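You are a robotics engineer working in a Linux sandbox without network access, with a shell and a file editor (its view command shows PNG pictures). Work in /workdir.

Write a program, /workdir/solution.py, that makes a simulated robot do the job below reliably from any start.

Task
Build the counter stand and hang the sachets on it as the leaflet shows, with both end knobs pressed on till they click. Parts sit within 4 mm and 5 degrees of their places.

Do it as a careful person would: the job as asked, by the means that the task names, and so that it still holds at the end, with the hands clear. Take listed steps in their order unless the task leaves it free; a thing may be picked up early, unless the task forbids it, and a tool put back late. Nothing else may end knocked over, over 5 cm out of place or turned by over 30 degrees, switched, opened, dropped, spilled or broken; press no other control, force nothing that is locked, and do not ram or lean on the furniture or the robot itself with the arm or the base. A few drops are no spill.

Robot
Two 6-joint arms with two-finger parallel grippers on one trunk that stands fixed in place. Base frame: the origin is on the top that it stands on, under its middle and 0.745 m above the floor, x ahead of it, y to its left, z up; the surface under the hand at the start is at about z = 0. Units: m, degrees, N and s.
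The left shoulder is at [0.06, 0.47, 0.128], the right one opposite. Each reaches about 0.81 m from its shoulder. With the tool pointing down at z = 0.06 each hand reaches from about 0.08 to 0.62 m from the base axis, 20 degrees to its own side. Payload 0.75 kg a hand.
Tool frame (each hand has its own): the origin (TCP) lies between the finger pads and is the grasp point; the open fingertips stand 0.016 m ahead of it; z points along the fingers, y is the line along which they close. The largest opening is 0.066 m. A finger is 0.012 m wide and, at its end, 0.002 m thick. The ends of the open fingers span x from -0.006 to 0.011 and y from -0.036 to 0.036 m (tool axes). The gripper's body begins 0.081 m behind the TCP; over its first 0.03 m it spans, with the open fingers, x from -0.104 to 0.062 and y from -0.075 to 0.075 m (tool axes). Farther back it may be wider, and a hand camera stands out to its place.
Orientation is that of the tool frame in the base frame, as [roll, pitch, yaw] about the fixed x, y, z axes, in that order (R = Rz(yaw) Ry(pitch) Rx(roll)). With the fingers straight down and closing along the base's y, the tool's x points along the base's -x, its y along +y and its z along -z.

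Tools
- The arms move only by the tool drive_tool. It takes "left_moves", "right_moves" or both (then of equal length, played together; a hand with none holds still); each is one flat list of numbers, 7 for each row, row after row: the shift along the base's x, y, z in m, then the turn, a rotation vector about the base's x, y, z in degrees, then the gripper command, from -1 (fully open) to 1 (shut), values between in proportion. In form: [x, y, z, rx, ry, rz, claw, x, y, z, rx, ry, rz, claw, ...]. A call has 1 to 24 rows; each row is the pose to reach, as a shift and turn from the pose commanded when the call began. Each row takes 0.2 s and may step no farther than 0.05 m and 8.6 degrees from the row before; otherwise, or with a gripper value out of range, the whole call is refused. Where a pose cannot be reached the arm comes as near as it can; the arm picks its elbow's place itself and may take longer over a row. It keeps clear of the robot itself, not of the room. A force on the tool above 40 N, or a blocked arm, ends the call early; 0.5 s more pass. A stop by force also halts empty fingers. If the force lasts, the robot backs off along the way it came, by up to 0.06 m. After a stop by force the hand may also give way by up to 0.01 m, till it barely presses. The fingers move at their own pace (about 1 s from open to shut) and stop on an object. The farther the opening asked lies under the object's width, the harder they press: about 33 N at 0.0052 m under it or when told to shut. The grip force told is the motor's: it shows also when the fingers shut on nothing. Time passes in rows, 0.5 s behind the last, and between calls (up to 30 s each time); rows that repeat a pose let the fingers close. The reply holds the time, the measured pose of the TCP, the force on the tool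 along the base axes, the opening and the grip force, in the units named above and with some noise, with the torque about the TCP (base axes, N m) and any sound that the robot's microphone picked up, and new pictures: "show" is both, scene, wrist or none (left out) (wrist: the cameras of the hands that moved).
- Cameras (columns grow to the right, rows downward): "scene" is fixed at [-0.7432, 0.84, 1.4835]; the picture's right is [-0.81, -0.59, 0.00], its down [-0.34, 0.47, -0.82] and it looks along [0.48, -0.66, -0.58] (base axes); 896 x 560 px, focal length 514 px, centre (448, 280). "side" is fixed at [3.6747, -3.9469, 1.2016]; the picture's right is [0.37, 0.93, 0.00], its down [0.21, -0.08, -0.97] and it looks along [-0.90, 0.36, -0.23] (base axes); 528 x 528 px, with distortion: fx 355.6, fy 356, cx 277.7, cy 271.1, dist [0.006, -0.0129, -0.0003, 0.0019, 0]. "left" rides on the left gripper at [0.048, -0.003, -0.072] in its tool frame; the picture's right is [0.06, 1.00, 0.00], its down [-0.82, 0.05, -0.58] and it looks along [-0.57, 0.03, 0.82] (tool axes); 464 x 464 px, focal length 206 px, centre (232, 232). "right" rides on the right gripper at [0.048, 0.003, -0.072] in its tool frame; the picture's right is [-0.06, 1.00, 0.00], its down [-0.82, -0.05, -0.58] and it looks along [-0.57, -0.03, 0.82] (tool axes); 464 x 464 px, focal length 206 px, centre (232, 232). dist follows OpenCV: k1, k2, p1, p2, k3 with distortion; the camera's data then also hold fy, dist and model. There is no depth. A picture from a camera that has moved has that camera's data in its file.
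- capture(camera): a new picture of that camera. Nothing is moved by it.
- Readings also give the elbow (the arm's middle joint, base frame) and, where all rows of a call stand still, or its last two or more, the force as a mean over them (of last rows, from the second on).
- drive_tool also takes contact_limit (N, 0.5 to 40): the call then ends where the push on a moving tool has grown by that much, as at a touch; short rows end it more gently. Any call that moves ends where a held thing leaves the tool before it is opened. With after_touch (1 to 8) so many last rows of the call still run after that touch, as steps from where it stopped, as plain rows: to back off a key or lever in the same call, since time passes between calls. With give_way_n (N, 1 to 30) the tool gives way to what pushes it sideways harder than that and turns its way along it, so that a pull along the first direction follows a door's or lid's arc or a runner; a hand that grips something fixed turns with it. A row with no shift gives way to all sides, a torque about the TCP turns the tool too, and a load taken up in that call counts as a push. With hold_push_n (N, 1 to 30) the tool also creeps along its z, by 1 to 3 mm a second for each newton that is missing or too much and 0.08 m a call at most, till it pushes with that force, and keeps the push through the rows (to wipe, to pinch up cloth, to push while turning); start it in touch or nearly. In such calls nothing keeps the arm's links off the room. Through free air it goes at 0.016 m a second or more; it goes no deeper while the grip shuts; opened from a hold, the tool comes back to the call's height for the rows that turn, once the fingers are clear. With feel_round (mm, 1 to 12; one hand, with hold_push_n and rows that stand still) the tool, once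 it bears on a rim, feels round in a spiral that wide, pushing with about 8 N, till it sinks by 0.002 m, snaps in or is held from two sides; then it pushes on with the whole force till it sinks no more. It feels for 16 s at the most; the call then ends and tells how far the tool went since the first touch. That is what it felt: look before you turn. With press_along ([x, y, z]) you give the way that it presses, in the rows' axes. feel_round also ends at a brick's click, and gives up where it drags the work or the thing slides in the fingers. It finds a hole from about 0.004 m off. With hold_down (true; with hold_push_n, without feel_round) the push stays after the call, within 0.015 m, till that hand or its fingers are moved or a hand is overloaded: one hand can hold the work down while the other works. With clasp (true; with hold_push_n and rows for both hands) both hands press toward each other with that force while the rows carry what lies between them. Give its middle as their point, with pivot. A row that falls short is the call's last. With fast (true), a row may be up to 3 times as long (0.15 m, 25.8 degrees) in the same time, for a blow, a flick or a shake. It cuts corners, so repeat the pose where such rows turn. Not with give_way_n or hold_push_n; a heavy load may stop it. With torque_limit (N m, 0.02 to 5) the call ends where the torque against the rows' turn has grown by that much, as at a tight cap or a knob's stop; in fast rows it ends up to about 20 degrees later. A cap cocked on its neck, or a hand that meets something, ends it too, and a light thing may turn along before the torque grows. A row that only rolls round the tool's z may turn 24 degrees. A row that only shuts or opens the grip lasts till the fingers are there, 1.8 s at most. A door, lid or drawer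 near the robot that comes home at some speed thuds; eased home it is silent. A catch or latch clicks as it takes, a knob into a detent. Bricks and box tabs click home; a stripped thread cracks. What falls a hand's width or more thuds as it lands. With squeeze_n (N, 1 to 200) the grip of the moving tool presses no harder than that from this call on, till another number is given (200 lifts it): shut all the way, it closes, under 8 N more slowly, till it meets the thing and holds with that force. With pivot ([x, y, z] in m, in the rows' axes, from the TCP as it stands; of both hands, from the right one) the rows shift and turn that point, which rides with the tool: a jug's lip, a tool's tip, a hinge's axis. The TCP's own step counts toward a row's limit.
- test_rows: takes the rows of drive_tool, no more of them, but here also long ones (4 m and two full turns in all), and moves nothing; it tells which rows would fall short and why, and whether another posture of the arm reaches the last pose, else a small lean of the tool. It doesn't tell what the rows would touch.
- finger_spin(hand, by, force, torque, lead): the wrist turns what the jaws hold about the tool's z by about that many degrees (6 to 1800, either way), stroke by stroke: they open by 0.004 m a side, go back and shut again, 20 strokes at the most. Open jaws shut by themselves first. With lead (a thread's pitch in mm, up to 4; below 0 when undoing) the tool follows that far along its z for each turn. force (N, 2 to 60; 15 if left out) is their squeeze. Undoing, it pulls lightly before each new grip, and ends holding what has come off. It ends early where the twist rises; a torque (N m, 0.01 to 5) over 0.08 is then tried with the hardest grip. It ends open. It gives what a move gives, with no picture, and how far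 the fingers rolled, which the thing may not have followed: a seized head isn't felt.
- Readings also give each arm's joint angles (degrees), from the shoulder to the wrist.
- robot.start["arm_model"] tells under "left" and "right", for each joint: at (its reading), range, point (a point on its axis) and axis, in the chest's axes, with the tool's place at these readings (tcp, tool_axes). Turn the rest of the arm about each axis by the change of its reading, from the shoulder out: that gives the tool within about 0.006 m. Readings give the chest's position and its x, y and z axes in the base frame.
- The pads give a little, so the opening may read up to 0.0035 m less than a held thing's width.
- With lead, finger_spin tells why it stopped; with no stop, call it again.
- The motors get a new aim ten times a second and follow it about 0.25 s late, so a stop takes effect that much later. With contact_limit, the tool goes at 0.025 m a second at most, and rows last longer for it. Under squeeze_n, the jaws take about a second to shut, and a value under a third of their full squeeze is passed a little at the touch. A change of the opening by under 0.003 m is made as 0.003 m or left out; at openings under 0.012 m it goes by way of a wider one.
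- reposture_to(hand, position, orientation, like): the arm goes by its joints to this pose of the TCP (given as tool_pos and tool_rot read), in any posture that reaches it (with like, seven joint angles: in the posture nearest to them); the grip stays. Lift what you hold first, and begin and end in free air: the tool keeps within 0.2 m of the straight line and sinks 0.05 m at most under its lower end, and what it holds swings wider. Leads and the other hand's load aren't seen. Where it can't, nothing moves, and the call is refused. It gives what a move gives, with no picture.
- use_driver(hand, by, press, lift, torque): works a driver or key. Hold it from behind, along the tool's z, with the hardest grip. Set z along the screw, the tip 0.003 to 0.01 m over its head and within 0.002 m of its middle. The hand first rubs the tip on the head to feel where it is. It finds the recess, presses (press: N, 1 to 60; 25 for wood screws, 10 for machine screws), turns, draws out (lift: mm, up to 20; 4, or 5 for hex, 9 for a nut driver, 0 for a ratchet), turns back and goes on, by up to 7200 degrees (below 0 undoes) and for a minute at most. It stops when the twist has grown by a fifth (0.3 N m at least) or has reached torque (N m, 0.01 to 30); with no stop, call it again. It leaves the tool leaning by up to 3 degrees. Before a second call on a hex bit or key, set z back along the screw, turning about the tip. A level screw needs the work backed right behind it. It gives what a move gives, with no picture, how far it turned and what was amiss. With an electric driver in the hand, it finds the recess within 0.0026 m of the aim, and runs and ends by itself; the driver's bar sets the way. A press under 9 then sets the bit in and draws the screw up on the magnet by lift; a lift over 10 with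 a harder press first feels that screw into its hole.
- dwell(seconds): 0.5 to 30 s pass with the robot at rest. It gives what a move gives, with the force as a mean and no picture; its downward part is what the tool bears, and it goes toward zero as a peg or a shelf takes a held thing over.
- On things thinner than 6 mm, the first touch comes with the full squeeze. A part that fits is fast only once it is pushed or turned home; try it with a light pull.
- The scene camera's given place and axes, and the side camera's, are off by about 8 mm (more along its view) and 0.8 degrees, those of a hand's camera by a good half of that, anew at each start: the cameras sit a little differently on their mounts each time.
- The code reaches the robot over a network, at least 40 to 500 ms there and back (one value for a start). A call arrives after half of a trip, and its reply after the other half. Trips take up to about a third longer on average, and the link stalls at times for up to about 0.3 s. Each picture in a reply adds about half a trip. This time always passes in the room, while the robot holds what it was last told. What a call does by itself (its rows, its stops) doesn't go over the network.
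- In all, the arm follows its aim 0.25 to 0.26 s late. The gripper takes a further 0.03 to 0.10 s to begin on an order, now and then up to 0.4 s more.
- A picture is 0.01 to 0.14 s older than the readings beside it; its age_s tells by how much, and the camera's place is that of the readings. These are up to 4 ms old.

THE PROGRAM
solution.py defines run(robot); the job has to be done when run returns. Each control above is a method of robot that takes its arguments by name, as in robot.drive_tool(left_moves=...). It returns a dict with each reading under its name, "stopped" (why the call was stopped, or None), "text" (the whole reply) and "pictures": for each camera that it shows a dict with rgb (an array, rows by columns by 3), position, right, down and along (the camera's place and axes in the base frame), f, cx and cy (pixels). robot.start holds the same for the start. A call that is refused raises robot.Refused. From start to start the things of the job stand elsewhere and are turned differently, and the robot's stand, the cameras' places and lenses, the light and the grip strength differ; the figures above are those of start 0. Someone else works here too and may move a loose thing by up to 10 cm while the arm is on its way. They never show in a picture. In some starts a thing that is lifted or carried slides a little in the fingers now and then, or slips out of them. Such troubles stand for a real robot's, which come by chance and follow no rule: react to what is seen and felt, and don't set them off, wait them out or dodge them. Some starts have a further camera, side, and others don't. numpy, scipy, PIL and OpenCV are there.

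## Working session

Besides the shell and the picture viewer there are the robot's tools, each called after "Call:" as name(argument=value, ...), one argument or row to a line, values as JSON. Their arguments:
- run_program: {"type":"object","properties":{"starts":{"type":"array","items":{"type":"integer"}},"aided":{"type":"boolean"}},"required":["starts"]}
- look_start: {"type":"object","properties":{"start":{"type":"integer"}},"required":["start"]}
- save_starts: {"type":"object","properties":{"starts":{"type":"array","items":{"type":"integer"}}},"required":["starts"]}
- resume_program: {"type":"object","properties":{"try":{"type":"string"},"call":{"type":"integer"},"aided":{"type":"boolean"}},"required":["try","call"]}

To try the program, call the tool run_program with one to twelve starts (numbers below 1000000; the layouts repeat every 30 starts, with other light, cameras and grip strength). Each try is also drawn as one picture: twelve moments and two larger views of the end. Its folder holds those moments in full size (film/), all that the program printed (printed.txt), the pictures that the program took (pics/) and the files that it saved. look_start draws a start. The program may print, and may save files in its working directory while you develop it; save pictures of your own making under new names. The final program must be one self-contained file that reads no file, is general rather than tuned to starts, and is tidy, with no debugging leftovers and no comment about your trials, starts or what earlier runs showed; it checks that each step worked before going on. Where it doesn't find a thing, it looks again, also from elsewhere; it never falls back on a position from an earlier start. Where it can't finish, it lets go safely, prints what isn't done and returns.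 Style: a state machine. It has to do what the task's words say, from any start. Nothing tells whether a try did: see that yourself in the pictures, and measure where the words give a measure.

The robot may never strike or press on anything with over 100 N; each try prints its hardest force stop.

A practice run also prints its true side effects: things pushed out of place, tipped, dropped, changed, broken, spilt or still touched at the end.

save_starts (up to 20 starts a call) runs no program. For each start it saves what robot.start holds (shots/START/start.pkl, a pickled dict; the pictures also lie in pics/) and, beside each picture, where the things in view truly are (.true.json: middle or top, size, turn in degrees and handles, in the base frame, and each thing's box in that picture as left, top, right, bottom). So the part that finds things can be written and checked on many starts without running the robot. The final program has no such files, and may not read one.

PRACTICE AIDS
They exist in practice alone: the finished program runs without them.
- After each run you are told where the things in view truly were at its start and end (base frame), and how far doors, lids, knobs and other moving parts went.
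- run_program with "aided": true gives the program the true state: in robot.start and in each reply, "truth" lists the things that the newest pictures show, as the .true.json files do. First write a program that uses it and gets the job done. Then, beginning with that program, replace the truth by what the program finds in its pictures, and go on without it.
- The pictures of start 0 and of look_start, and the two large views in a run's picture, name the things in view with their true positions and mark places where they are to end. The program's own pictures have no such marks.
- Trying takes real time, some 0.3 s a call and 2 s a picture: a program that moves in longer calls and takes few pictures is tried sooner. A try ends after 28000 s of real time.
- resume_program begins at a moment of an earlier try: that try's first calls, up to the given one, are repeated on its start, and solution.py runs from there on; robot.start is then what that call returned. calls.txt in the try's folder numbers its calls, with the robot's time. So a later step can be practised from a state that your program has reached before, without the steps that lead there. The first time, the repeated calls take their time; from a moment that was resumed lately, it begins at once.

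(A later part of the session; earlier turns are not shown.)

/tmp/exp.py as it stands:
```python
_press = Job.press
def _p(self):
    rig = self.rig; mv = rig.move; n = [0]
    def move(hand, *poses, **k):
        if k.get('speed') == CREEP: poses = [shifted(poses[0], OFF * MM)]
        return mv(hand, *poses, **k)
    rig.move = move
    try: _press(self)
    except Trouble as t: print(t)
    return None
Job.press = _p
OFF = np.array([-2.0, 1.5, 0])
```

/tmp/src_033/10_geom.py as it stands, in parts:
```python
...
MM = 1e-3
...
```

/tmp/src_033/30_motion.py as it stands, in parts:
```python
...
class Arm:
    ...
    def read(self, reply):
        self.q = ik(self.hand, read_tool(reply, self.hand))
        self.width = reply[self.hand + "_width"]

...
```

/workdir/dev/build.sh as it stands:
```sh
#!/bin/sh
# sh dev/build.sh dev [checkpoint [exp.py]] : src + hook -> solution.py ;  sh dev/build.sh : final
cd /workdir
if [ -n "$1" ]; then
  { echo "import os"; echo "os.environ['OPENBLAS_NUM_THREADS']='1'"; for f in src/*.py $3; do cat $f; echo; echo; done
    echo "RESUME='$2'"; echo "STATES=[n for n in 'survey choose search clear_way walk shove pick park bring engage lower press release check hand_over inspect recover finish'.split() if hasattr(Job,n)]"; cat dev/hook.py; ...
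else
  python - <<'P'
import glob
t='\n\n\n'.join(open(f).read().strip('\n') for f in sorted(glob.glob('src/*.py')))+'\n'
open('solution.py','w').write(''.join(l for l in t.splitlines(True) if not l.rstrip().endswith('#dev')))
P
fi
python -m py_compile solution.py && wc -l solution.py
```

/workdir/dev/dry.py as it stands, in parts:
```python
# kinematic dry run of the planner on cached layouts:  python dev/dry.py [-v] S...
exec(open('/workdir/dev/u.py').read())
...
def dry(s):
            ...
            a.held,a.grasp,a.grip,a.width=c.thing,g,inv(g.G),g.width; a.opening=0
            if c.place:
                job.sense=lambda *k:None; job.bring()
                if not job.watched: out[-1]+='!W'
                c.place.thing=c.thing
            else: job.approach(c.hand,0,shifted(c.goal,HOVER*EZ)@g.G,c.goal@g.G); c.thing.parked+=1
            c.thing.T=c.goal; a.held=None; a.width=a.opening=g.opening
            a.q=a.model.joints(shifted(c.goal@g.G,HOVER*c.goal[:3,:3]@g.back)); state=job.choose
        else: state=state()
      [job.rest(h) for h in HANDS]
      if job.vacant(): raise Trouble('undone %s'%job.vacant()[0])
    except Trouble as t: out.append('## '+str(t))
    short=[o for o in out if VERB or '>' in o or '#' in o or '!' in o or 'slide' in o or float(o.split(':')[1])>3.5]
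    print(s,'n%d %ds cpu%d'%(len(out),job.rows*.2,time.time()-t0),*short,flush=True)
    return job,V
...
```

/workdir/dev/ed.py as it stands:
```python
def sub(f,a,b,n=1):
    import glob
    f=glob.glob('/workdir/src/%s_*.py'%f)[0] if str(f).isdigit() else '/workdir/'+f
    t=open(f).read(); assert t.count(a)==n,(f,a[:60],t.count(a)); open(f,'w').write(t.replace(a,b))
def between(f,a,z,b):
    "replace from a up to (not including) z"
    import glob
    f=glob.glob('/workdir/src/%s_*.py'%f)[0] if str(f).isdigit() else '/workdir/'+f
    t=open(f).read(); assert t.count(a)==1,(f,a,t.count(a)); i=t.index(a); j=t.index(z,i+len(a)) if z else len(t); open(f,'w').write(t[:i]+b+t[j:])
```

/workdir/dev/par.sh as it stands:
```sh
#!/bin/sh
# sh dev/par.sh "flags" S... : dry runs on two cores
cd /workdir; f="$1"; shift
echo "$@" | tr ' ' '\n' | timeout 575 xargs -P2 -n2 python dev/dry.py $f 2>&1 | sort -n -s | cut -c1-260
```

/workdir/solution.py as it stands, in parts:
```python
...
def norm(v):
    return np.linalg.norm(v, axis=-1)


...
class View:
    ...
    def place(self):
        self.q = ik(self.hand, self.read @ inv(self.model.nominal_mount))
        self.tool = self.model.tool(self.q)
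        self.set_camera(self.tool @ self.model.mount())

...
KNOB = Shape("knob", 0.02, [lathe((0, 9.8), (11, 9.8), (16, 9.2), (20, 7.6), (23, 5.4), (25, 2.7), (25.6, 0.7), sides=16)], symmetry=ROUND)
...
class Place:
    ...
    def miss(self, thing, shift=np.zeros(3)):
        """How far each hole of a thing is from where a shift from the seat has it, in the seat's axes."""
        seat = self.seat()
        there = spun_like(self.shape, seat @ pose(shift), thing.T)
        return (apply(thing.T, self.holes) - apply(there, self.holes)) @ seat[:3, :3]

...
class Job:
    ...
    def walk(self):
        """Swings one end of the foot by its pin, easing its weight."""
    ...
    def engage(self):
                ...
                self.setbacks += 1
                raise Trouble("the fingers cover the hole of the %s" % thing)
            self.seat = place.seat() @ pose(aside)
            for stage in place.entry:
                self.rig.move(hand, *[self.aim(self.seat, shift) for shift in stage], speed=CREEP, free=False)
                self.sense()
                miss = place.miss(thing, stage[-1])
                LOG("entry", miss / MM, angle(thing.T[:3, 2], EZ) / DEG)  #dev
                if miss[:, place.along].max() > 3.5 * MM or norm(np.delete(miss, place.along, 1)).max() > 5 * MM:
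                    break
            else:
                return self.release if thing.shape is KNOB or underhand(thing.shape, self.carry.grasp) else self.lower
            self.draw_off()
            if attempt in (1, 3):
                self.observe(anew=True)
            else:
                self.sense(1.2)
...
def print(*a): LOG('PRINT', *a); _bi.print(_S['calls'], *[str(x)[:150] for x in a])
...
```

```bash
cd /workdir; python - <<'P'
t=open('dev/dry.py').read()
if 'partial' not in t:
    t=t.replace("        else: state=state()","""        elif isinstance(state,functools.partial):
            p=state.args[0]; out.append('#shove %s %s'%(p.thing,np.round(p.thing.middle/MM))); p.thing.T=p.goal; p.thing.shoves+=1; state=job.choose
        else: state=state()""")
    open('dev/dry.py','w').write(t)
P
sh dev/par.sh "" 16 17 32
```

```text
16 n33 551s cpu189 slider(7.5 394,-161,-54) Lp>(11,4):0.0 slider(6.1 374,-125,-36) slider(4.8 389,-129,-29) Lp_>(8,-18):0.3 slider(3.7 302,-91,13) slider(2.1 275,-102,0) Ls_>(6,12):8.1 Ls_>(7,11):7.0 Ls>(10,-16):3.3 #shove blue sachet [ 175. -573.    8.] Rs_>(
17 n24 445s cpu37 slider(4.6 390,-4,-14) slidel(3.6 315,12,20) Rp_>(8,-11):0.4 slider(2.1 273,-7,0) Rh>(13,-21):1.6 Lk>(12,-12):2.9 Rk>(12,10):2.5
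32 n25 390s cpu40 slider(10.8 321,-77,87) Lp>(17,12):0.0 Ls>(10,9):0.0 slider(9.5 361,-19,56) Rp>(17,-33):0.0 slider(6.1 272,-103,0) Ls_>(10,3):4.4 Lk>(11,-14):4.0 Rk:3.6
```

```bash
cd /workdir; python - <<'P'
exec(open('dev/ed.py').read())
sub(80,'''                if miss[:, place.along].max() > 3.5 * MM or norm(np.delete(miss, place.along, 1)).max() > 5 * MM:''',
'''                short, astray = miss[:, place.along].max(), norm(np.delete(miss, place.along, 1)).max()
                if short > (4.7 if thing.shape is KNOB else 3.5) * MM or astray > 5 * MM:''')
P
sh dev/build.sh; grep -n "LOG\|SHOT\|#dev\|_S\[" solution.py; python -m pyflakes solution.py 2>&1 | head; sed -n 1,60p solution.py; cat dev/hook.py
```

```text
2946 solution.py
python3.13: No module named pyflakes
import functools
import itertools
import math
from collections import namedtuple

import cv2
import numpy as np
from scipy import ndimage, sparse
from scipy.sparse.csgraph import connected_components
from scipy.spatial import ConvexHull, cKDTree
from scipy.spatial.transform import Rotation

cv2.setNumThreads(1)

# ----------------------------------------------------------------------------
# Geometry.  Poses are 4 x 4 matrices; lengths are metres, angles radians.
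# ----------------------------------------------------------------------------
MM = 1e-3
DEG = math.pi / 180
EX, EY, EZ = np.eye(3)


def unit(v):
    v = np.asarray(v, float)
    return v / np.maximum(np.linalg.norm(v, axis=-1, keepdims=True), 1e-12)


def norm(v):
    return np.linalg.norm(v, axis=-1)


def skew(v):
    s = np.zeros(v.shape[:-1] + (3, 3))
    s[..., 0, 1], s[..., 0, 2], s[..., 1, 2] = -v[..., 2], v[..., 1], -v[..., 0]
    return s - s.swapaxes(-1, -2)


def rot(rotvec):
    return cv2.Rodrigues(np.asarray(rotvec, float).reshape(3, 1))[0]


def rotvec(R):
    return Rotation.from_matrix(R).as_rotvec()


def axis_rot(axis, angle):
    """Turn(s) about the coordinate axis 0, 1 or 2."""
    c, s = np.cos(angle), np.sin(angle)
    i, j = (axis + 1) % 3, (axis + 2) % 3
    R = np.zeros(np.shape(angle) + (3, 3))
    R[..., axis, axis] = 1
    R[..., i, i], R[..., j, j], R[..., j, i], R[..., i, j] = c, c, s, -s
    return R


def pose(p=(0, 0, 0), R=np.eye(3)):
    p, R = np.asarray(p, float), np.asarray(R, float)
    T = np.zeros(np.broadcast_shapes(p.shape[:-1], R.shape[:-2]) + (4, 4))
    T[..., :3, :3], T[..., :3, 3], T[..., 3, 3] = R, p, 1
    return T
# dev only: logging, overlay shots, checkpoints
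import pickle as _pk, time as _tm, traceback as _tb, builtins as _bi
_S = dict(calls=0, t=0.0, shots=0, t0=_tm.time(), views=[])
def _fmt(a):
    if isinstance(a, (list, np.ndarray)) and len(a) and not isinstance(np.ravel(a)[0], str): return '[' + ' '.join('%.1f' % x for x in np.ravel(a)) + ']'
    if isinstance(a, (float, np.floating)): return '%.2f' % a
    return str(a)
def LOG(*a):
    with open('log.txt', 'a') as f: f.write('%d %.0f ' % (_S['calls'], _S['t']) + ' '.join(map(_fmt, a)) + '\n')
def print(*a): LOG('PRINT', *a); _bi.print(_S['calls'], *[str(x)[:150] for x in a])
class _P(_pk.Pickler):
    def persistent_id(s, o):
        if isinstance(o, Shape): return ('shape', o.kind)
        if isinstance(o, type) and globals().get(o.__name__) is o and o.__module__ == Shape.__module__: return ('cls', o.__name__)
        if isinstance(o, _Rec): return ('robot', 0)
class _U(_pk.Unpickler):
    def persistent_load(s, p):
        if p[0] == 'shape': return globals()[p[1].upper()]
        return globals()[p[1]] if p[0] == 'cls' else _S.get('robot')
def SHOT(job, views, target):
    _S['shots'] += 1; os.makedirs('s', exist_ok=True)
    with open('s/%d.pkl' % _S['calls'], 'wb') as f:
        _P(f).dump(dict(views=views, target=np.array(target), things=_S['job'].bench.things, carry=_S['job'].carry, grips={h: (a.grip, a.held) for h, a in _S['job'].arms.items()}))
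class _Rec:
    def __init__(s, robot): s._r = robot; s.Refused = robot.Refused; s.start = robot.start
    def __getattr__(s, n):
        def f(**k):
            r = getattr(s._r, n)(**k); _S['calls'] += 1; _S['t'] = r.get('time', _S['t'])
            extra = [l for l in r['text'].split('\n') if not l.startswith(('time', 'left', 'right', 'chest'))] if n != 'capture' else []
            extra = [l for l in extra if 'stops so far' not in l and 'head pan' not in l]
            if _S.get('forces') and n != 'capture': LOG('F', *[x for h in HANDS for x in (h[0], np.array(r[h + '_contact_force']), r[h + '_width'] / MM)])
            if extra: LOG('REPLY', n, *extra)
            _S['reply'] = r
            return r
        return f
def VERDICT(name, job):
    if name == 'check' and job.carry.thing.shape is not SACHET: return
    T = _S['robot'].capture(camera='scene')['truth']; T = T['things'] if isinstance(T, dict) else T
    with open('truth.pkl', 'ab') as f: _pk.dump((_S['calls'], name, T), f)
    foot = next((t for t in T if t['name'] == 'stand foot'), None)
    if not foot: return
    yaw = (foot['yaw'] - 90) * DEG; yaw += math.pi * (math.cos(yaw) > 0)
    F = flat_pose(*foot['centre'][:2], 0, yaw) @ pose(-0.035 * EX); out = []
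    for t in T:
        p = apply(inv(F), np.array(t['centre'])) / MM
        if t is foot or abs(p[0]) > 70 or abs(p[1]) > 140 or p[2] < 40: continue
        k = t['name'].split()[-1]
        want = dict(post=[(0, y, z) for y in (-115, 115) for z in (82, 199)], rail=[(23.5, 0, 126.5), (23.5, 0, 243.5)], sign=[(0, 0, 279)],
                    sachet=[(32, y, z) for y in PEG_YS / MM for z in (89.3, 206.3)]).get(k)
        if want is None or (name != 'finish' and k != 'sachet'): continue
        d = min((p - w for w in np.array(want, float)), key=norm)
        if name == 'check' and norm(apply(inv(job.foot().T), job.carry.thing.middle) / MM - p) > 25: continue
        out.append('%s[%.0f %.0f %.0f y%d t%d]' % (t['name'][:4], *d, 0 if k == 'post' else (t['yaw'] - foot['yaw'] + 90) % 180 - 90, t['tilt']))
    LOG('TRUE', *out)
def _wrap(name):
    f = getattr(Job, name)
    def g(self, *args):
        _S['job'] = self
        if name not in ('choose', 'clear_way') or True:
            os.makedirs('c', exist_ok=True)
            if name != 'survey' and not os.path.exists('c/%d.pkl' % _S['calls']):
                with open('c/%d.pkl' % _S['calls'], 'wb') as o: _P(o).dump((self, name, _S['calls']))
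        c = self.carry
        if args: LOG('shove', args[0].hand, args[0].thing, args[0].press, args[0].tools[1:3, :3, 3] / MM, 'lean', angle(args[0].tools[0, :3, 2], -EZ) / DEG)
        LOG('==', name, *((c.hand, c.thing, c.place or c.goal[:2, 3] / MM, 'lean', round(angle(c.grasp.G[:3, 2], -EZ) / DEG), 'cost', c.cost) if name == 'pick' else ()))
        nxt = f(self, *args)
        if name in ('check', 'inspect', 'finish') and 'truth' in _S['robot'].start: VERDICT(name, self)
        return nxt
    setattr(Job, name, g)
for _n in STATES: _wrap(_n)
_learn = Arm.learn
def _l(self, goal):
    with open('err.txt', 'a') as f: f.write('%d %s %s\n' % (_S['calls'], self.hand, ' '.join('%.3f' % x for x in np.r_[self.way, (goal - self.q) / DEG, self.trim[[0, 2]].ravel() / DEG, goal / DEG, (fk(self.hand, self.q) - fk(self.hand, goal))[:3, 3] / MM])))
    _learn(self, goal)
Arm.learn = _l
View.dull = None
def _renew(job):
    new = leaflet(); old = job.places
    for n, o in zip(new, old): n.thing = o.thing
    if job.carry and job.carry.place: job.carry = job.carry._replace(place=new[old.index(job.carry.place)])
    job.places = new
    class R: start = _pk.load(open('/workdir/shots/0/start.pkl', 'rb')); Refused = KeyError
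    fresh = Job(R)
    for a, b in ((job, fresh), (job.bench, fresh.bench), (job.rig, fresh.rig), (job.planner, fresh.planner), *[(job.arms[h], fresh.arms[h]) for h in HANDS], *[(t, Thing(t.shape, t.colour, t.T)) for t in job.bench.things]):
        for k, v in vars(b).items(): vars(a).setdefault(k, v)
Job.MOST_TROUBLES = 10
def run(robot):
    robot = _S['robot'] = _Rec(robot)
    try:
        if RESUME and robot.start['time'] > 0:
            best = min(RESUME.split(','), key=lambda p: sum(np.abs(a.q - ik(h, read_tool(robot.start, h))).sum() for h, a in _U(open(p, 'rb')).load()[0].arms.items())) if ',' in RESUME else RESUME
            job, name, _S['calls'] = _U(open(best, 'rb')).load(); job.troubles = 0; LOG('resumed', best); _renew(job)
            job.run(getattr(job, name))
        else:
            job = Job(robot); job.run(job.survey)
    except Exception:
        LOG('CRASH', _tb.format_exc()); _bi.print('CRASH', _tb.format_exc()[-300:])
    LOG('END real', _tm.time() - _S['t0'], 'cpu', _tm.process_time())
```

```bash
cd /workdir; python - <<'P'
import ast,re,collections
t=open('solution.py').read(); T=ast.parse(t)
words=collections.Counter(re.findall(r'[A-Za-z_][A-Za-z_0-9]*',t))
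defs=set()
for n in ast.walk(T):
    if isinstance(n,(ast.FunctionDef,ast.ClassDef)): defs.add(n.name)
    if isinstance(n,ast.Name) and isinstance(n.ctx,ast.Store): defs.add(n.id)
    if isinstance(n,ast.Attribute) and isinstance(n.ctx,ast.Store): defs.add(n.attr)
    if isinstance(n,ast.alias): defs.add(n.asname or n.name)
print('once:',sorted(d for d in defs if words[d]<2))
loads=collections.Counter([n.id for n in ast.walk(T) if isinstance(n,ast.Name) and isinstance(n.ctx,ast.Load)]+[n.attr for n in ast.walk(T) if isinstance(n,ast.Attribute) and isinstance(n.ctx,ast.Load)])
print('never loaded:',sorted(d for d in defs if not loads[d]))
for f in ast.walk(T):
    if isinstance(f,ast.FunctionDef):
        st={n.id for n in ast.walk(f) if isinstance(n,ast.Name) and isinstance(n.ctx,ast.Store)}|{a.arg for a in f.args.args}
        ld={n.id for n in ast.walk(f) if isinstance(n,ast.Name) and isinstance(n.ctx,ast.Load)}
        u=st-ld-{'_','self'}
        if u: print(f.name,f.lineno,u)
print(max(map(len,t.split('\n'))), sum(len(l)>140 for l in t.split('\n')))
P
grep -n -i "trial\|start [0-9]\|earlier\|debug\|open(" solution.py | head -20; sed -n 1,201p src/30_motion.py
```

```text
once: ['JOINT_SIGN', 'SACHET_TOP']
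never loaded: ['JOINT_SIGN', 'SACHET_TOP', '_', '__str__']
__init__ 1009 {'depth'}
147 4
2422:TRIALS = [radius * MM * np.array([math.cos(2.4 * k), math.sin(2.4 * k)])       # how far aside each trial on a pin is made
2787:        for attempt, step in enumerate(TRIALS):
# ----------------------------------------------------------------------------
# Motion.  Paths are rows of read joints.  The joints sag and stick, so the
# commands lead the path by what gravity and friction will take away.
# ----------------------------------------------------------------------------
class Trouble(Exception):
    """A step did not come off; the state machine looks again and goes on from what it sees."""


ROW_SHIFT, ROW_TURN, ROWS_PER_CALL = 0.05, 8.6 * DEG, 24
WIDEST = 0.066
FAST, STEADY, SLOW, CREEP = 0.04, 0.02, 0.008, 0.003      # metres a row


def divided(path, step=1.5 * DEG):
    """The same joint path with points no farther apart than `step`."""
    path = np.asarray(path, float)
    parts = [np.linspace(a, b, int(np.abs(b - a).max() / step) + 2)[1:] for a, b in zip(path, path[1:])]
    return np.vstack([path[:1]] + parts)


def strides(hand, path):
    """The tool's shift and turn from each point of a joint path to the next."""
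    T = fk(hand, np.asarray(path))
    cos = (np.sum(T[1:, :3, :3] * T[:-1, :3, :3], (1, 2)) - 1) / 2
    return norm(np.diff(T[:, :3, 3], axis=0)), np.arccos(np.clip(cos, -1, 1))


def paced(paths, speed):
    """Joint paths cut into equally many rows that start and end gently."""
    paths = {hand: divided(path) for hand, path in paths.items()}
    effort = {}
    for hand, path in paths.items():
        shift, turn = strides(hand, path)
        turn = np.maximum(turn, 0.7 * np.abs(np.diff(path, axis=0)).max(1))
        effort[hand] = np.r_[0, np.cumsum(np.maximum(shift / speed, turn / min(7 * DEG, 6 * speed)) + 1e-9)]
    rows = np.arange(math.ceil(max(e[-1] for e in effort.values()) + (1.2 if speed > SLOW else 0))) + 0.5
    share = np.cumsum(np.minimum(np.minimum(rows, rows[::-1]) + 0.3, 1.8 if speed > SLOW else 0.5))
    return {hand: np.column_stack([np.interp(share / share[-1] * effort[hand][-1], effort[hand], joint)
                                   for joint in path.T]) for hand, path in paths.items()}


class Arm:
    """One arm: its model, its latest readings, what it was last told and what it holds."""
    SAG = np.array([0.18, 0.18, 0.155, 0.9, 0.7, 3.0]) * DEG       # per N m
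    FRICTION = np.array([0.19, 0.23, 0.14, 0.24, 0.22, 0.24]) * DEG
    FRICTION_PER_LOAD = np.array([0, 0.084, 0.097, 0, 0, 0]) * DEG

    def __init__(self, hand, start):
        self.hand = hand
        self.model = ArmModel(hand, inv(read_tool(start, hand)) @ read_camera(start["pictures"][hand]))
        self.read(start)
        self.opening = self.width
        self.held = self.grasp = self.grip = None       # the thing in the fingers, how, and its pose in the tool frame
        self.bias = np.eye(4)                   # takes poses on the stand to this arm's own reckoning
        self.trim = np.zeros((3, 6))            # learnt leads for joints that go back, rest and go forth
        self.way = np.zeros(6, int)
        self.command, self.adrift = self.lead(self.q, self.way), True

    def read(self, reply):
        self.q = ik(self.hand, read_tool(reply, self.hand))
        self.width = reply[self.hand + "_width"]

    @property
    def tool(self):
        return self.model.tool(self.q)

    def lead(self, q, way):
        """The command under which joints that move the given ways (-1, 0, 1) come to rest at q."""
        torque = gravity_torque(self.hand, q, self.held.shape.mass if self.held else 0.0)
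        friction = self.FRICTION + self.FRICTION_PER_LOAD * np.abs(torque)
        return q - self.SAG * torque + way * friction + self.trim[way + 1, np.arange(6)]

    def commands(self, rows):
        """Commands for the rows of a path, and for coming to rest at its end."""
        reached, commands, self.way = self.q, [], np.zeros(6, int)
        for q in rows:
            moves = np.abs(q - reached) > 0.04 * DEG
            self.way, reached = np.where(moves, np.sign(q - reached), self.way).astype(int), np.where(moves, q, reached)
            commands.append(self.lead(q, self.way))
        return np.array(commands + commands[-1:] * 2 + [self.lead(rows[-1], 0 * self.way)])

    def learn(self, goal):
        """Trims the leads by what a move through free air has missed its goal."""
        miss = goal - self.q
        self.adrift |= np.abs(miss).max() > 1.5 * DEG
        if np.abs(miss).max() > 3 * DEG:
            return
        lesson = 0.8 * np.clip(miss, -0.6 * DEG, 0.6 * DEG) - 0.6 * np.clip(miss, -0.2 * DEG, 0.2 * DEG)
        for side in (-1, 1):
            self.trim[side + 1] += lesson * np.abs(self.way) * (0.7 + 0.3 * side * self.way)
        self.trim = np.clip(self.trim, -0.6 * DEG, 0.6 * DEG)
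        self.trim[1] = (self.trim[0] + self.trim[2]) / 2

    def line(self, *poses):
        """Joint path along straight lines through true tool poses."""
        steps = [poses[0]]
        for a, b in zip(poses, poses[1:]):
            distance, turn = gap(a, b)
            steps += [blend(a, b, s) for s in np.linspace(0, 1, int(max(distance / 0.01, turn / (3 * DEG))) + 2)[1:]]
        path = self.model.joints(np.array(steps))
        if not np.all((path > JOINT_LOW - 3 * DEG) & (path < JOINT_HIGH + 3 * DEG)):
            raise Trouble("a move of the %s hand is out of reach" % self.hand)
        return path


class Rig:
    """The robot's controls, with both arms' state kept up to date."""

    def __init__(self, robot):
        self.robot = robot
        self.arms = {hand: Arm(hand, robot.start) for hand in HANDS}
        self.clicks, self.bumps = 0, []     # how many were heard; where moves were stopped

    def call(self, name, **arguments):
        try:
            reply = getattr(self.robot, name)(**arguments)
        except self.robot.Refused as refusal:
            raise Trouble("%s was refused: %s" % (name, refusal))
        for hand, arm in self.arms.items():
            if hand + "_tool_pos" in reply:
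                arm.read(reply)
        self.clicks += any("snap" in line or "click" in line for line in reply["text"].splitlines() if line.startswith("heard"))
        return reply

    def play(self, commands, show="none", **options):
        """Sends equally long joint commands as rows, in as many calls as they need."""
        commands = {hand: np.vstack([self.arms[hand].command, c]) for hand, c in commands.items()}
        pieces = np.max([np.maximum(shift / ROW_SHIFT, turn / ROW_TURN) for shift, turn in
                         (strides(hand, c) for hand, c in commands.items())], 0) // 0.97 + 1
        at = np.concatenate([i + np.arange(1, n + 1) / n for i, n in enumerate(pieces)])
        calls = np.array_split(at, math.ceil(len(at) / ROWS_PER_CALL))
        for part in calls:
            moves = {}
            for hand, c in commands.items():
                arm = self.arms[hand]
                rows = np.column_stack([np.interp(part, np.arange(len(c)), joint) for joint in c.T])
                begin, poses = fk(hand, arm.command), fk(hand, rows)
                turns = rotvec(poses[:, :3, :3] @ begin[:3, :3].T) / DEG
                claw = np.full(len(rows), np.clip(1 - 2 * arm.opening / WIDEST, -1, 1))
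                moves[hand + "_moves"] = np.column_stack([poses[:, :3, 3] - begin[:3, 3], turns, claw]).ravel().tolist()
                arm.command = rows[-1]
            reply = self.call("drive_tool", **moves, **options, show=show if part is calls[-1] else "none")
            if reply["stopped"]:
                for hand in commands:
                    arm = self.arms[hand]
                    arm.command, arm.adrift = arm.q, True
                    self.bumps += [] if arm.held else [arm.tool[:3, 3]]
                raise Trouble("the move was stopped: %s" % reply["stopped"])
        return reply

    def follow(self, rows, free=True, **options):
        """Runs paced rows; `free` says that nothing is meant to be touched on the way."""
        reply = self.play({hand: self.arms[hand].commands(r) for hand, r in rows.items()}, **options)
        if free:
            for hand, r in rows.items():
                self.arms[hand].learn(r[-1])
        return reply

    def move(self, hand, *poses, speed=SLOW, free=True):
        """Moves in straight lines through true tool poses."""
        arm = self.arms[hand]
        return self.follow(paced({hand: arm.line(arm.tool, *poses)}, speed), free)

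    def settle(self, hand, goal, point, tolerance):
        """Nudges the hand until a point that rides with it (tool frame) is where the goal has it."""
        for _ in range(3):
            if norm(apply(self.arms[hand].tool, point) - apply(goal, point)).max() > tolerance:
                self.move(hand, goal)

    def set_fingers(self, hand, opening, squeeze=200):
        """Opens or shuts the fingers with the arm at rest."""
        self.arms[hand].opening = opening
        return self.play({hand: [self.arms[hand].command] * 3}, squeeze_n=squeeze)

    def push(self, hand, rest, force, sway=0.0):
        """Comes to press with a force (N, base axes) on what the hand touches at the joints `rest`, then sways it in a spiral."""
        arm, turns = self.arms[hand], np.linspace(0, 1, 17)[:1 + 16 * (sway > 0), None]
        forces = force + sway * np.sqrt(turns) * (np.cos(4 * math.pi * turns) * EX + np.sin(4 * math.pi * turns) * EY)
        torques = [push_torque(hand, rest, force) for force in forces]
        commands = [arm.lead(rest, np.int32(np.sign(torque) * (np.abs(torque) > 0.3))) + arm.SAG * torque for torque in torques]
        rising = [arm.command + share * (commands[0] - arm.command) for share in (0.3, 0.6, 0.8, 1)]
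        return self.play({hand: rising + commands + commands[:1]})

    def drag(self, hand, tools, pull, lift):
        """Runs slowly through true tool poses against a load that takes `pull` along the way and `lift` upward."""
        arm = self.arms[hand]
        rows = paced({hand: arm.model.joints(tools)}, 4 * MM)[hand]
        forces = pull * unit(np.gradient(arm.model.tool(rows)[:, :3, 3], axis=0)) + lift * EZ
        commands = arm.commands(rows)
        commands[:len(rows)] += [arm.SAG * push_torque(hand, q, force) for q, force in zip(rows, forces)]
        return self.play({hand: np.vstack([np.linspace(arm.command, commands[0], 4)[1:-1], commands])})

    def synchronise(self, hand):
        """Commands the present pose outright, so that what the arm was last told is known."""
        arm = self.arms[hand]
        arm.trim[:] = 0
        command = arm.lead(arm.q, 0 * arm.way)
        T = fk(hand, command)
        self.call("reposture_to", hand=hand, position=T[:3, 3].tolist(),
                  orientation=Rotation.from_matrix(T[:3, :3]).as_euler("xyz", degrees=True).tolist())
        arm.command, arm.adrift = command, False
```

```bash
cd /workdir; grep -n "JOINT_SIGN\|SACHET_TOP" src/*.py dev/*.py | cut -c1-170; sed -n 1005,1035p solution.py; awk 'length>135{print FILENAME": "FNR": "$0}' src/*.py | grep -v "#dev"
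```

```text
src/10_geom.py:132:JOINT_SIGN = {"left": np.array([-1, 1, 1, -1, 1, -1]), "right": np.ones(6)}
src/40_shapes.py:11:SACHET_TOP, SACHET_HOLE_Z, HOLE_RADIUS = 90 * MM, 78 * MM, 5.5 * MM

class Trace:
    """The edges that lie across a thing's outline, up to `reach` pixels to either side."""

    def __init__(self, thing, T, views, others, reach, most=90):
        self.reach, self.about = reach, apply(T, thing.shape.middle)
        steps = np.arange(-reach - 3, reach + 4)
        rows, self.owner, edges = [np.zeros((0, 6))], [], []
        for (part, there), (k, view) in itertools.product(thing.parts(T), enumerate(views)):
            seen = outline(part, there, view, in_front(view, part, there, others), most)
            if seen is None:
                continue
            points, along, across, painted = seen
            pixels, depth = view.project(points)
            way = unit(view.project(points + 0.1 * MM * along)[0] - pixels)
            normal = np.column_stack([way[:, 1], -way[:, 0]])
            scale = np.sum((view.project(points + 0.1 * MM * across)[0] - pixels) * normal, 1) / (0.1 * MM)
            line = pixels[:, None] + (normal * np.sign(scale)[:, None])[:, None] * steps[:, None]
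            strips = np.array([view.colours(line + side * way[:, None]) for side in (-1.0, 0.0, 1.0)])
            backed = painted & pierced(view.eye, points + 1.5 * MM * across, painted_alike(part, others), 9)
            edges.append(self.find_edges(strips, painted, backed, part.colour))
            rows.append(np.hstack([across, np.cross(points - self.about, across)]) * np.abs(scale)[:, None])
            self.owner += [k] * len(points)
        self.J, self.owner = np.vstack(rows), np.array(self.owner, int)
        self.count = len(self.J)
        if self.count:
            self.place, self.strength = np.concatenate(edges, 1)

    def find_edges(self, strips, painted, backed, paint):
        """Along each strip, where the edges are and how like the outline they look; `backed` ones lie before like paint."""
        profiles = strips.mean(0)
src/20_calib.py: 99:             self.dull = cv2.dilate(((np.ptp(colours, axis=2) < 0.12) & (colours.max(2) < 0.5)).astype(np.uint8), np.ones((5, 5), np.uint8)) > 0
src/40_shapes.py: 136: SACHET = Shape("sachet", 0.03, [np.vstack([lathe((0, 8.8, 23.7), (25, 8.6, 23.7), (45, 6.4, 23.7)), box((-1.5, 1.5), (-24, 24), [58])]),
src/40_shapes.py: 144: KNOB = Shape("knob", 0.02, [lathe((0, 9.8), (11, 9.8), (16, 9.2), (20, 7.6), (23, 5.4), (25, 2.7), (25.6, 0.7), sides=16)], symmetry=ROUND)
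src/50_fit.py: 108:     return [planes for other in others if other is not thing and (other.colour == thing.colour or {other.colour, thing.colour} <= {*dark})
src/50_fit.py: 205:     return Fit(nudged(T, free @ x, about), float(weight.mean()), trace.count, np.column_stack([trace.J, miss]) * np.sqrt(weight)[:, None])
src/62_grasps.py: 41:            for grasp in pinches(KNOB, (45, 60, 90, 115), lambda s, c: (8 - 0.25 * abs(yaw) - 5 * abs(c), 2.5 + 5 * s), 20, 16, [yaw], lying=True)]}
src/65_plan.py: 177:                     shifts.append((take - 30 * np.minimum(rooms[0].tree.query(above)[0], 0.07).sum() + 0.1 * steps, 0.01 * steps * way, goal))
src/65_plan.py: 241:                  + 1200 * (origins[:, -1].real - STAND_X) ** 2 + 8 * np.abs(origins[:, -1].imag) + 9 * (np.abs(swings[:, 0]) < 6 * DEG))
src/70_bench.py: 104:             reply = rig.follow(paced({hand: [arm.q, survey_joints(hand, *stop)] for hand, arm in rig.arms.items()}, FAST), show="wrist")
src/70_bench.py: 226:         bodies += [(thing, thing, thing.T, view, arm.bias, F[arm] + F["stand"] + F[thing]) for thing in apart for view, arm in zip(views, arms)]
src/80_job.py: 76:         rows = [paced({arm.hand: part}, STEADY if clearance < 0.025 else 0.03 if arm.held else FAST)[arm.hand] for part, clearance in route]
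src/80_job.py: 148:             self.rig.move(arm.hand, *[shifted(arm.tool, place.seat()[:3, :3] @ (shift - here)) for shift in way], speed=CREEP, free=False)
src/80_job.py: 198:             hand_planes(arm.tool, arm.width) + [planes for seen in self.bench.present() if seen is not thing for planes in seen.planes()],
src/80_job.py: 328:         self.rig.drag(hand, np.array([blend(start, end, share) for share in np.linspace(0, 1, 8)]), 1 + 2 * press, -SHOVE_PRESS * press)
src/80_job.py: 507:                 if thing.lost or not place.holds(thing) and self.vacant() and self.corrections < 8 and self.planner.direct(thing, place):
```

```bash
cd /workdir; sed -n 128,134p src/10_geom.py; sed -n 97,100p src/20_calib.py; sed -n 105,110p src/50_fit.py; sed -n 132,275p src/70_bench.py
```

```text
# Arm kinematics.  Joints: waist, shoulder, elbow, forearm, wrist, tool roll.
# ----------------------------------------------------------------------------
HANDS = ("left", "right")
SHOULDER = {"left": np.array([0.06, 0.47, 0.128]), "right": np.array([0.06, -0.47, 0.128])}
JOINT_SIGN = {"left": np.array([-1, 1, 1, -1, 1, -1]), "right": np.ones(6)}
UPPER_ARM = np.array([0.05955, 0.0, 0.3])
FOREARM, HAND_LENGTH = 0.3, 0.1997
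        if self.dull is None:
            colours = cv2.blur(self.rgb, (3, 3)) * (self.gain / 255)
            self.dull = cv2.dilate(((np.ptp(colours, axis=2) < 0.12) & (colours.max(2) < 0.5)).astype(np.uint8), np.ones((5, 5), np.uint8)) > 0
        u, v = np.clip(np.rint(self.project(points)[0]).astype(int), 0, np.array(self.dull.shape[::-1]) - 1).T
def painted_alike(thing, others):
    """The painted pieces of those other things that look like this one."""
    dark = ("black", "grey")
    return [planes for other in others if other is not thing and (other.colour == thing.colour or {other.colour, thing.colour} <= {*dark})
            for planes in moved_planes(other.shape.painted_planes, other.T)]

        refine(bundle, self.known(), 3)
        self.things = [thing for thing in self.things if not (thing.lost and thing.shape is TRAY)]
        self.fixtures, self.views = fixtures(self.where, bundle.sure_points()), views

    def known(self):
        return [thing for thing in self.things if not thing.lost]

    def lost(self):
        return [thing for thing in self.things if thing.lost]

    def find(self, views, wanted, where, upon=None):
        """Looks for lost things in the views, also in front of the thing `upon` which they may lie."""
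        votes = None
        for (shape, colour), group in itertools.groupby(wanted, lambda thing: (thing.shape, thing.colour)):
            group = list(group)
            if votes is None or shape is POST:
                votes = Votes(views, [thing for thing in self.known() if thing is not upon])
            finds = [(score - 0.07 * sum(norm(found.middle - decoy) < 0.03 for decoy in self.decoys), found)
                     for score, found in detect(votes, shape, colour, len(group) + bool(self.decoys), self.known(), where)]
            for thing, (score, found) in zip(group, sorted(finds, key=lambda find: -find[0])):
                LOG("find", thing, score, found.middle / MM, angle(found.T[:3, 2], EZ) / DEG)  #dev
                if score > FOUND[shape] * (1 - 0.12 * max(thing.searches - 1, 0)):
                    thing.T, thing.lost, thing.searches = found.T, False, 0

    def review(self, views, loose):
        """Checks in new views that the loose things are where they were, and looks for those that are not."""
        self.views, doubted = self.views[len(views) - 40:] + views, []
        self.follow_bases(views)
        for thing in loose:
            chosen = [] if thing.lost else best_views(thing, views)
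            if len(chosen) > 2 and not self.sight(thing, chosen, loose_freedom(thing.shape, 0.6, 0.5)):
                doubted.append(thing)
        for thing in doubted:
            thing.lost = True
        self.find(self.views, self.lost(), self.where | REAR)
        for foot in [thing for thing in self.known() if thing.shape is FOOT]:
            self.find(self.views, self.lost(), (self.where | REAR) & covered([foot], 0.07), foot)
        for thing in [thing for thing in self.lost() if thing.shape is not FOOT]:
            score, found = tumbled(Votes(self.views, self.known()), thing.shape, thing.colour, self.known(), self.where | REAR)
            LOG("find tumbled", thing, score, found and found.middle / MM)  #dev
            if score > TUMBLED:
                thing.T, thing.lost, thing.searches = found.T, False, 0
        for thing in doubted:
            thing.lost = False
        for thing in self.lost():
            chosen = best_views(thing, views) if plausible(thing, self.where | REAR, ground_map(self.things)) else []
            if len(chosen) > 2 and self.sight(thing, chosen, loose_freedom(thing.shape, 0.6, 0.5), least=0.4):
                thing.lost, thing.searches = False, 0

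    def follow_bases(self, views):
        """Finds the trays and the foot anew; what stood on one that was moved has gone with it."""
        votes = Votes(views)
        finds = [found for shape, colour, count in KIT[:2] for _, found in detect(votes, shape, colour, count, [], self.where)]
        for base, found in itertools.product(self.known(), finds):
            chosen = best_views(found, views) if found.shape is base.shape else []
            if norm(found.middle - base.middle) < 0.13 and len(chosen) > 2:
                there = found.T if found.T[:3, 0] @ base.T[:3, 0] > 0 else end_for_end(base.shape, found.T)
                old, new = (fit(base, T, chosen, loose_freedom(base.shape, 0.5, 0.3), self.present(), False) for T in (base.T, there))
                LOG("base", base, old.score, new.score, (new.T - base.T)[:3, 3] / MM)  #dev
                if new.score > max(old.score + 0.15, 0.45):
                    before, after = (flat_pose(*T[:2, 3], 0, yaw_of(T[:3, 0])) for T in (base.T, new.T))
                    under = covered([base])
                    for thing in [thing for thing in self.things if on_map(under, thing.middle)]:
                        thing.T = after @ inv(before) @ thing.T
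                    self.where = self.where | covered([base]) & ~ROBOT_FEET

    def sight(self, thing, views, free, search=True, least=SEEN, slides=()):
        """Fits a thing where it is expected, or where it fits clearly better after a slide along its y; tells whether it is there."""
        fits = [fit(thing, thing.T @ pose(slide * EY), views, free, self.present(), search) for slide in (0, *slides)]
        result = max(fits, key=lambda f: f.score * f.count / (f.count + 15) + 0.07 * (f is fits[0]))
        match = paint_match(thing, result.T, views, self.present())
        LOG("sight", thing, result.score, result.count, match, (apply(result.T, thing.shape.middle) - thing.middle) / MM, angle(result.T[:3, 2], EZ) / DEG)  #dev
        least -= 0.07 * (thing.colour == "chrome" and not thing.upright and match > 0.45)       # its sides mirror the bench
        seen = (result.score > least and result.count >= (8 if thing.shape is KNOB else 12) and match > 0.15
                and (thing.shape not in (RAIL, HEADER) or ends_match(thing, result.T, views, self.present())))
        if seen:
            thing.T = result.T
        return seen

    def align(self, views, stand, apart, target, reach):
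        """Sets right, by all views at once: the stand, its parts `apart`, each arm's bias and the first hand's grip.

        Tells which of these were seen.  All twists are about the target."""
        arms = [self.rig.arms[view.hand] for view in views]
        held, tool = arms[0].held, views[0].tool
        sigmas = {"stand": freedom(2 * MM * reach, 0, 0, 0.5 * DEG * reach)}
        sigmas.update({arm: freedom(1.5 * MM, 1.5 * MM, 0.4 * DEG, 0.4 * DEG) for arm in arms})
        sigmas.update({thing: recentred(thing.T[:3, 3], target) @ seat_freedom(thing.shape, reach) for thing in apart})
        if held:
            held.T = tool @ arms[0].grip
            sigmas[held] = recentred(held.middle, target) @ grip_freedom(held, tool, reach)
        F = {key: np.hstack([sigma * (other is key) for other, sigma in sigmas.items()]) for key in sigmas}
        base = Group([thing for thing in stand if thing not in apart], target)
        bodies = [("stand", base, np.eye(4), view, arm.bias, F[arm] + F["stand"]) for view, arm in zip(views, arms)]
        bodies += [(thing, thing, thing.T, view, arm.bias, F[arm] + F["stand"] + F[thing]) for thing in apart for view, arm in zip(views, arms)]
        bodies += [(held, held, held.T, view, arm.bias @ inv(arms[0].bias), F[arm] - F[arms[0]] + F[held])
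                   for view, arm in zip(views[::-1], arms[::-1]) if held]
        orders = (bodies, bodies[::-1]) if reach > 0.5 else [bodies]
        _, x, seen = max((self.weigh(order, target, reach) for order in orders), key=lambda outcome: outcome[0])
        for view, arm in zip(views, arms):
            arm.bias = nudged(np.eye(4), F[arm] @ x, target)
            view.carry(inv(arm.bias))
        for thing in dict.fromkeys(stand + apart):
            thing.T = nudged(thing.T, (F["stand"] + F.get(thing, 0)) @ x, target)
        if held:
            arms[0].grip = inv(tool) @ spun_like(held.shape, nudged(held.T, F[held] @ x, target), held.T)
            held.T = views[0].tool @ arms[0].grip
        LOG("  aligned", *[v for key in F for v in (getattr(key, "hand", key), (F[key] @ x)[:3] / MM)])  #dev
        return seen

    def weigh(self, bodies, target, reach):
        """Fits the bodies one by one, each near where those before put it: how well all fits, the unknowns, what was seen."""
        sightings, seen, merit, worth, count = [], set(), {}, 0.0, bodies[0][-1].shape[1]
        x, spread = fused(sightings, count)
        for key, body, T, view, bias, slopes in bodies:
            middle = apply(T, body.shape.middle)
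            slopes = recentred(target, middle) @ slopes
            U, S, _ = np.linalg.svd(slopes @ spread @ slopes.T + freedom(0.7 * MM, 0.7 * MM, 0.2 * DEG, 0.2 * DEG) ** 2)
            guess = nudged(T, slopes @ x, middle) if sightings and reach > 0.5 else bias @ T
            free = U * np.sqrt(S) * min(1, 0.2 + reach)
            result = fit(body, guess, [view], free, self.present(), search=reach > 0.5)
            odd = norm(np.linalg.solve(free, twist_of(result.T @ inv(guess), middle)))
            LOG("  saw", view.hand[0], key, result.score, result.count, twist_of(result.T @ inv(T), target)[:3] / MM, odd)  #dev
            merit[key] = merit.get(key, 0) + (result.score - SEEN) * result.count
            if result.score > SEEN + 0.03 * max(odd - 3, 0) and result.count >= 8:
                seen.add(key)
                worth += (result.score - SEEN) * min(result.count, 60)
                sightings.append((slopes, twist_of(result.T @ inv(T), middle), result.rows * min(2, math.sqrt(60 / result.count))))
                x, spread = fused(sightings, count)
        LOG("  saw worth", worth, x @ x)  #dev
        return worth - 0.25 * x @ x, x, {key for key in seen if merit[key] > 0}

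    def measure_grip(self, arm):
        """Looks how the thing sits in a hand and tells whether it does; a knob or a sachet that is edge on shows little."""
        thing, view = arm.held, self.look(arm.hand)
        tool, clear = view.tool, thing.shape not in (SACHET, KNOB) or arm.grasp.lying
        thing.T = tool @ arm.grip
        seen = any(self.sight(thing, [view], grip_freedom(thing, tool, loose), clear) for loose in ((1.0, 3.0) if clear else [0.3]))
        arm.grip = inv(tool) @ spun_like(thing.shape, thing.T, tool @ arm.grip)
        thing.T = tool @ arm.grip
        SHOT(self, [view], thing.middle)  #dev
        return seen or thing.shape in (SACHET, KNOB)
```

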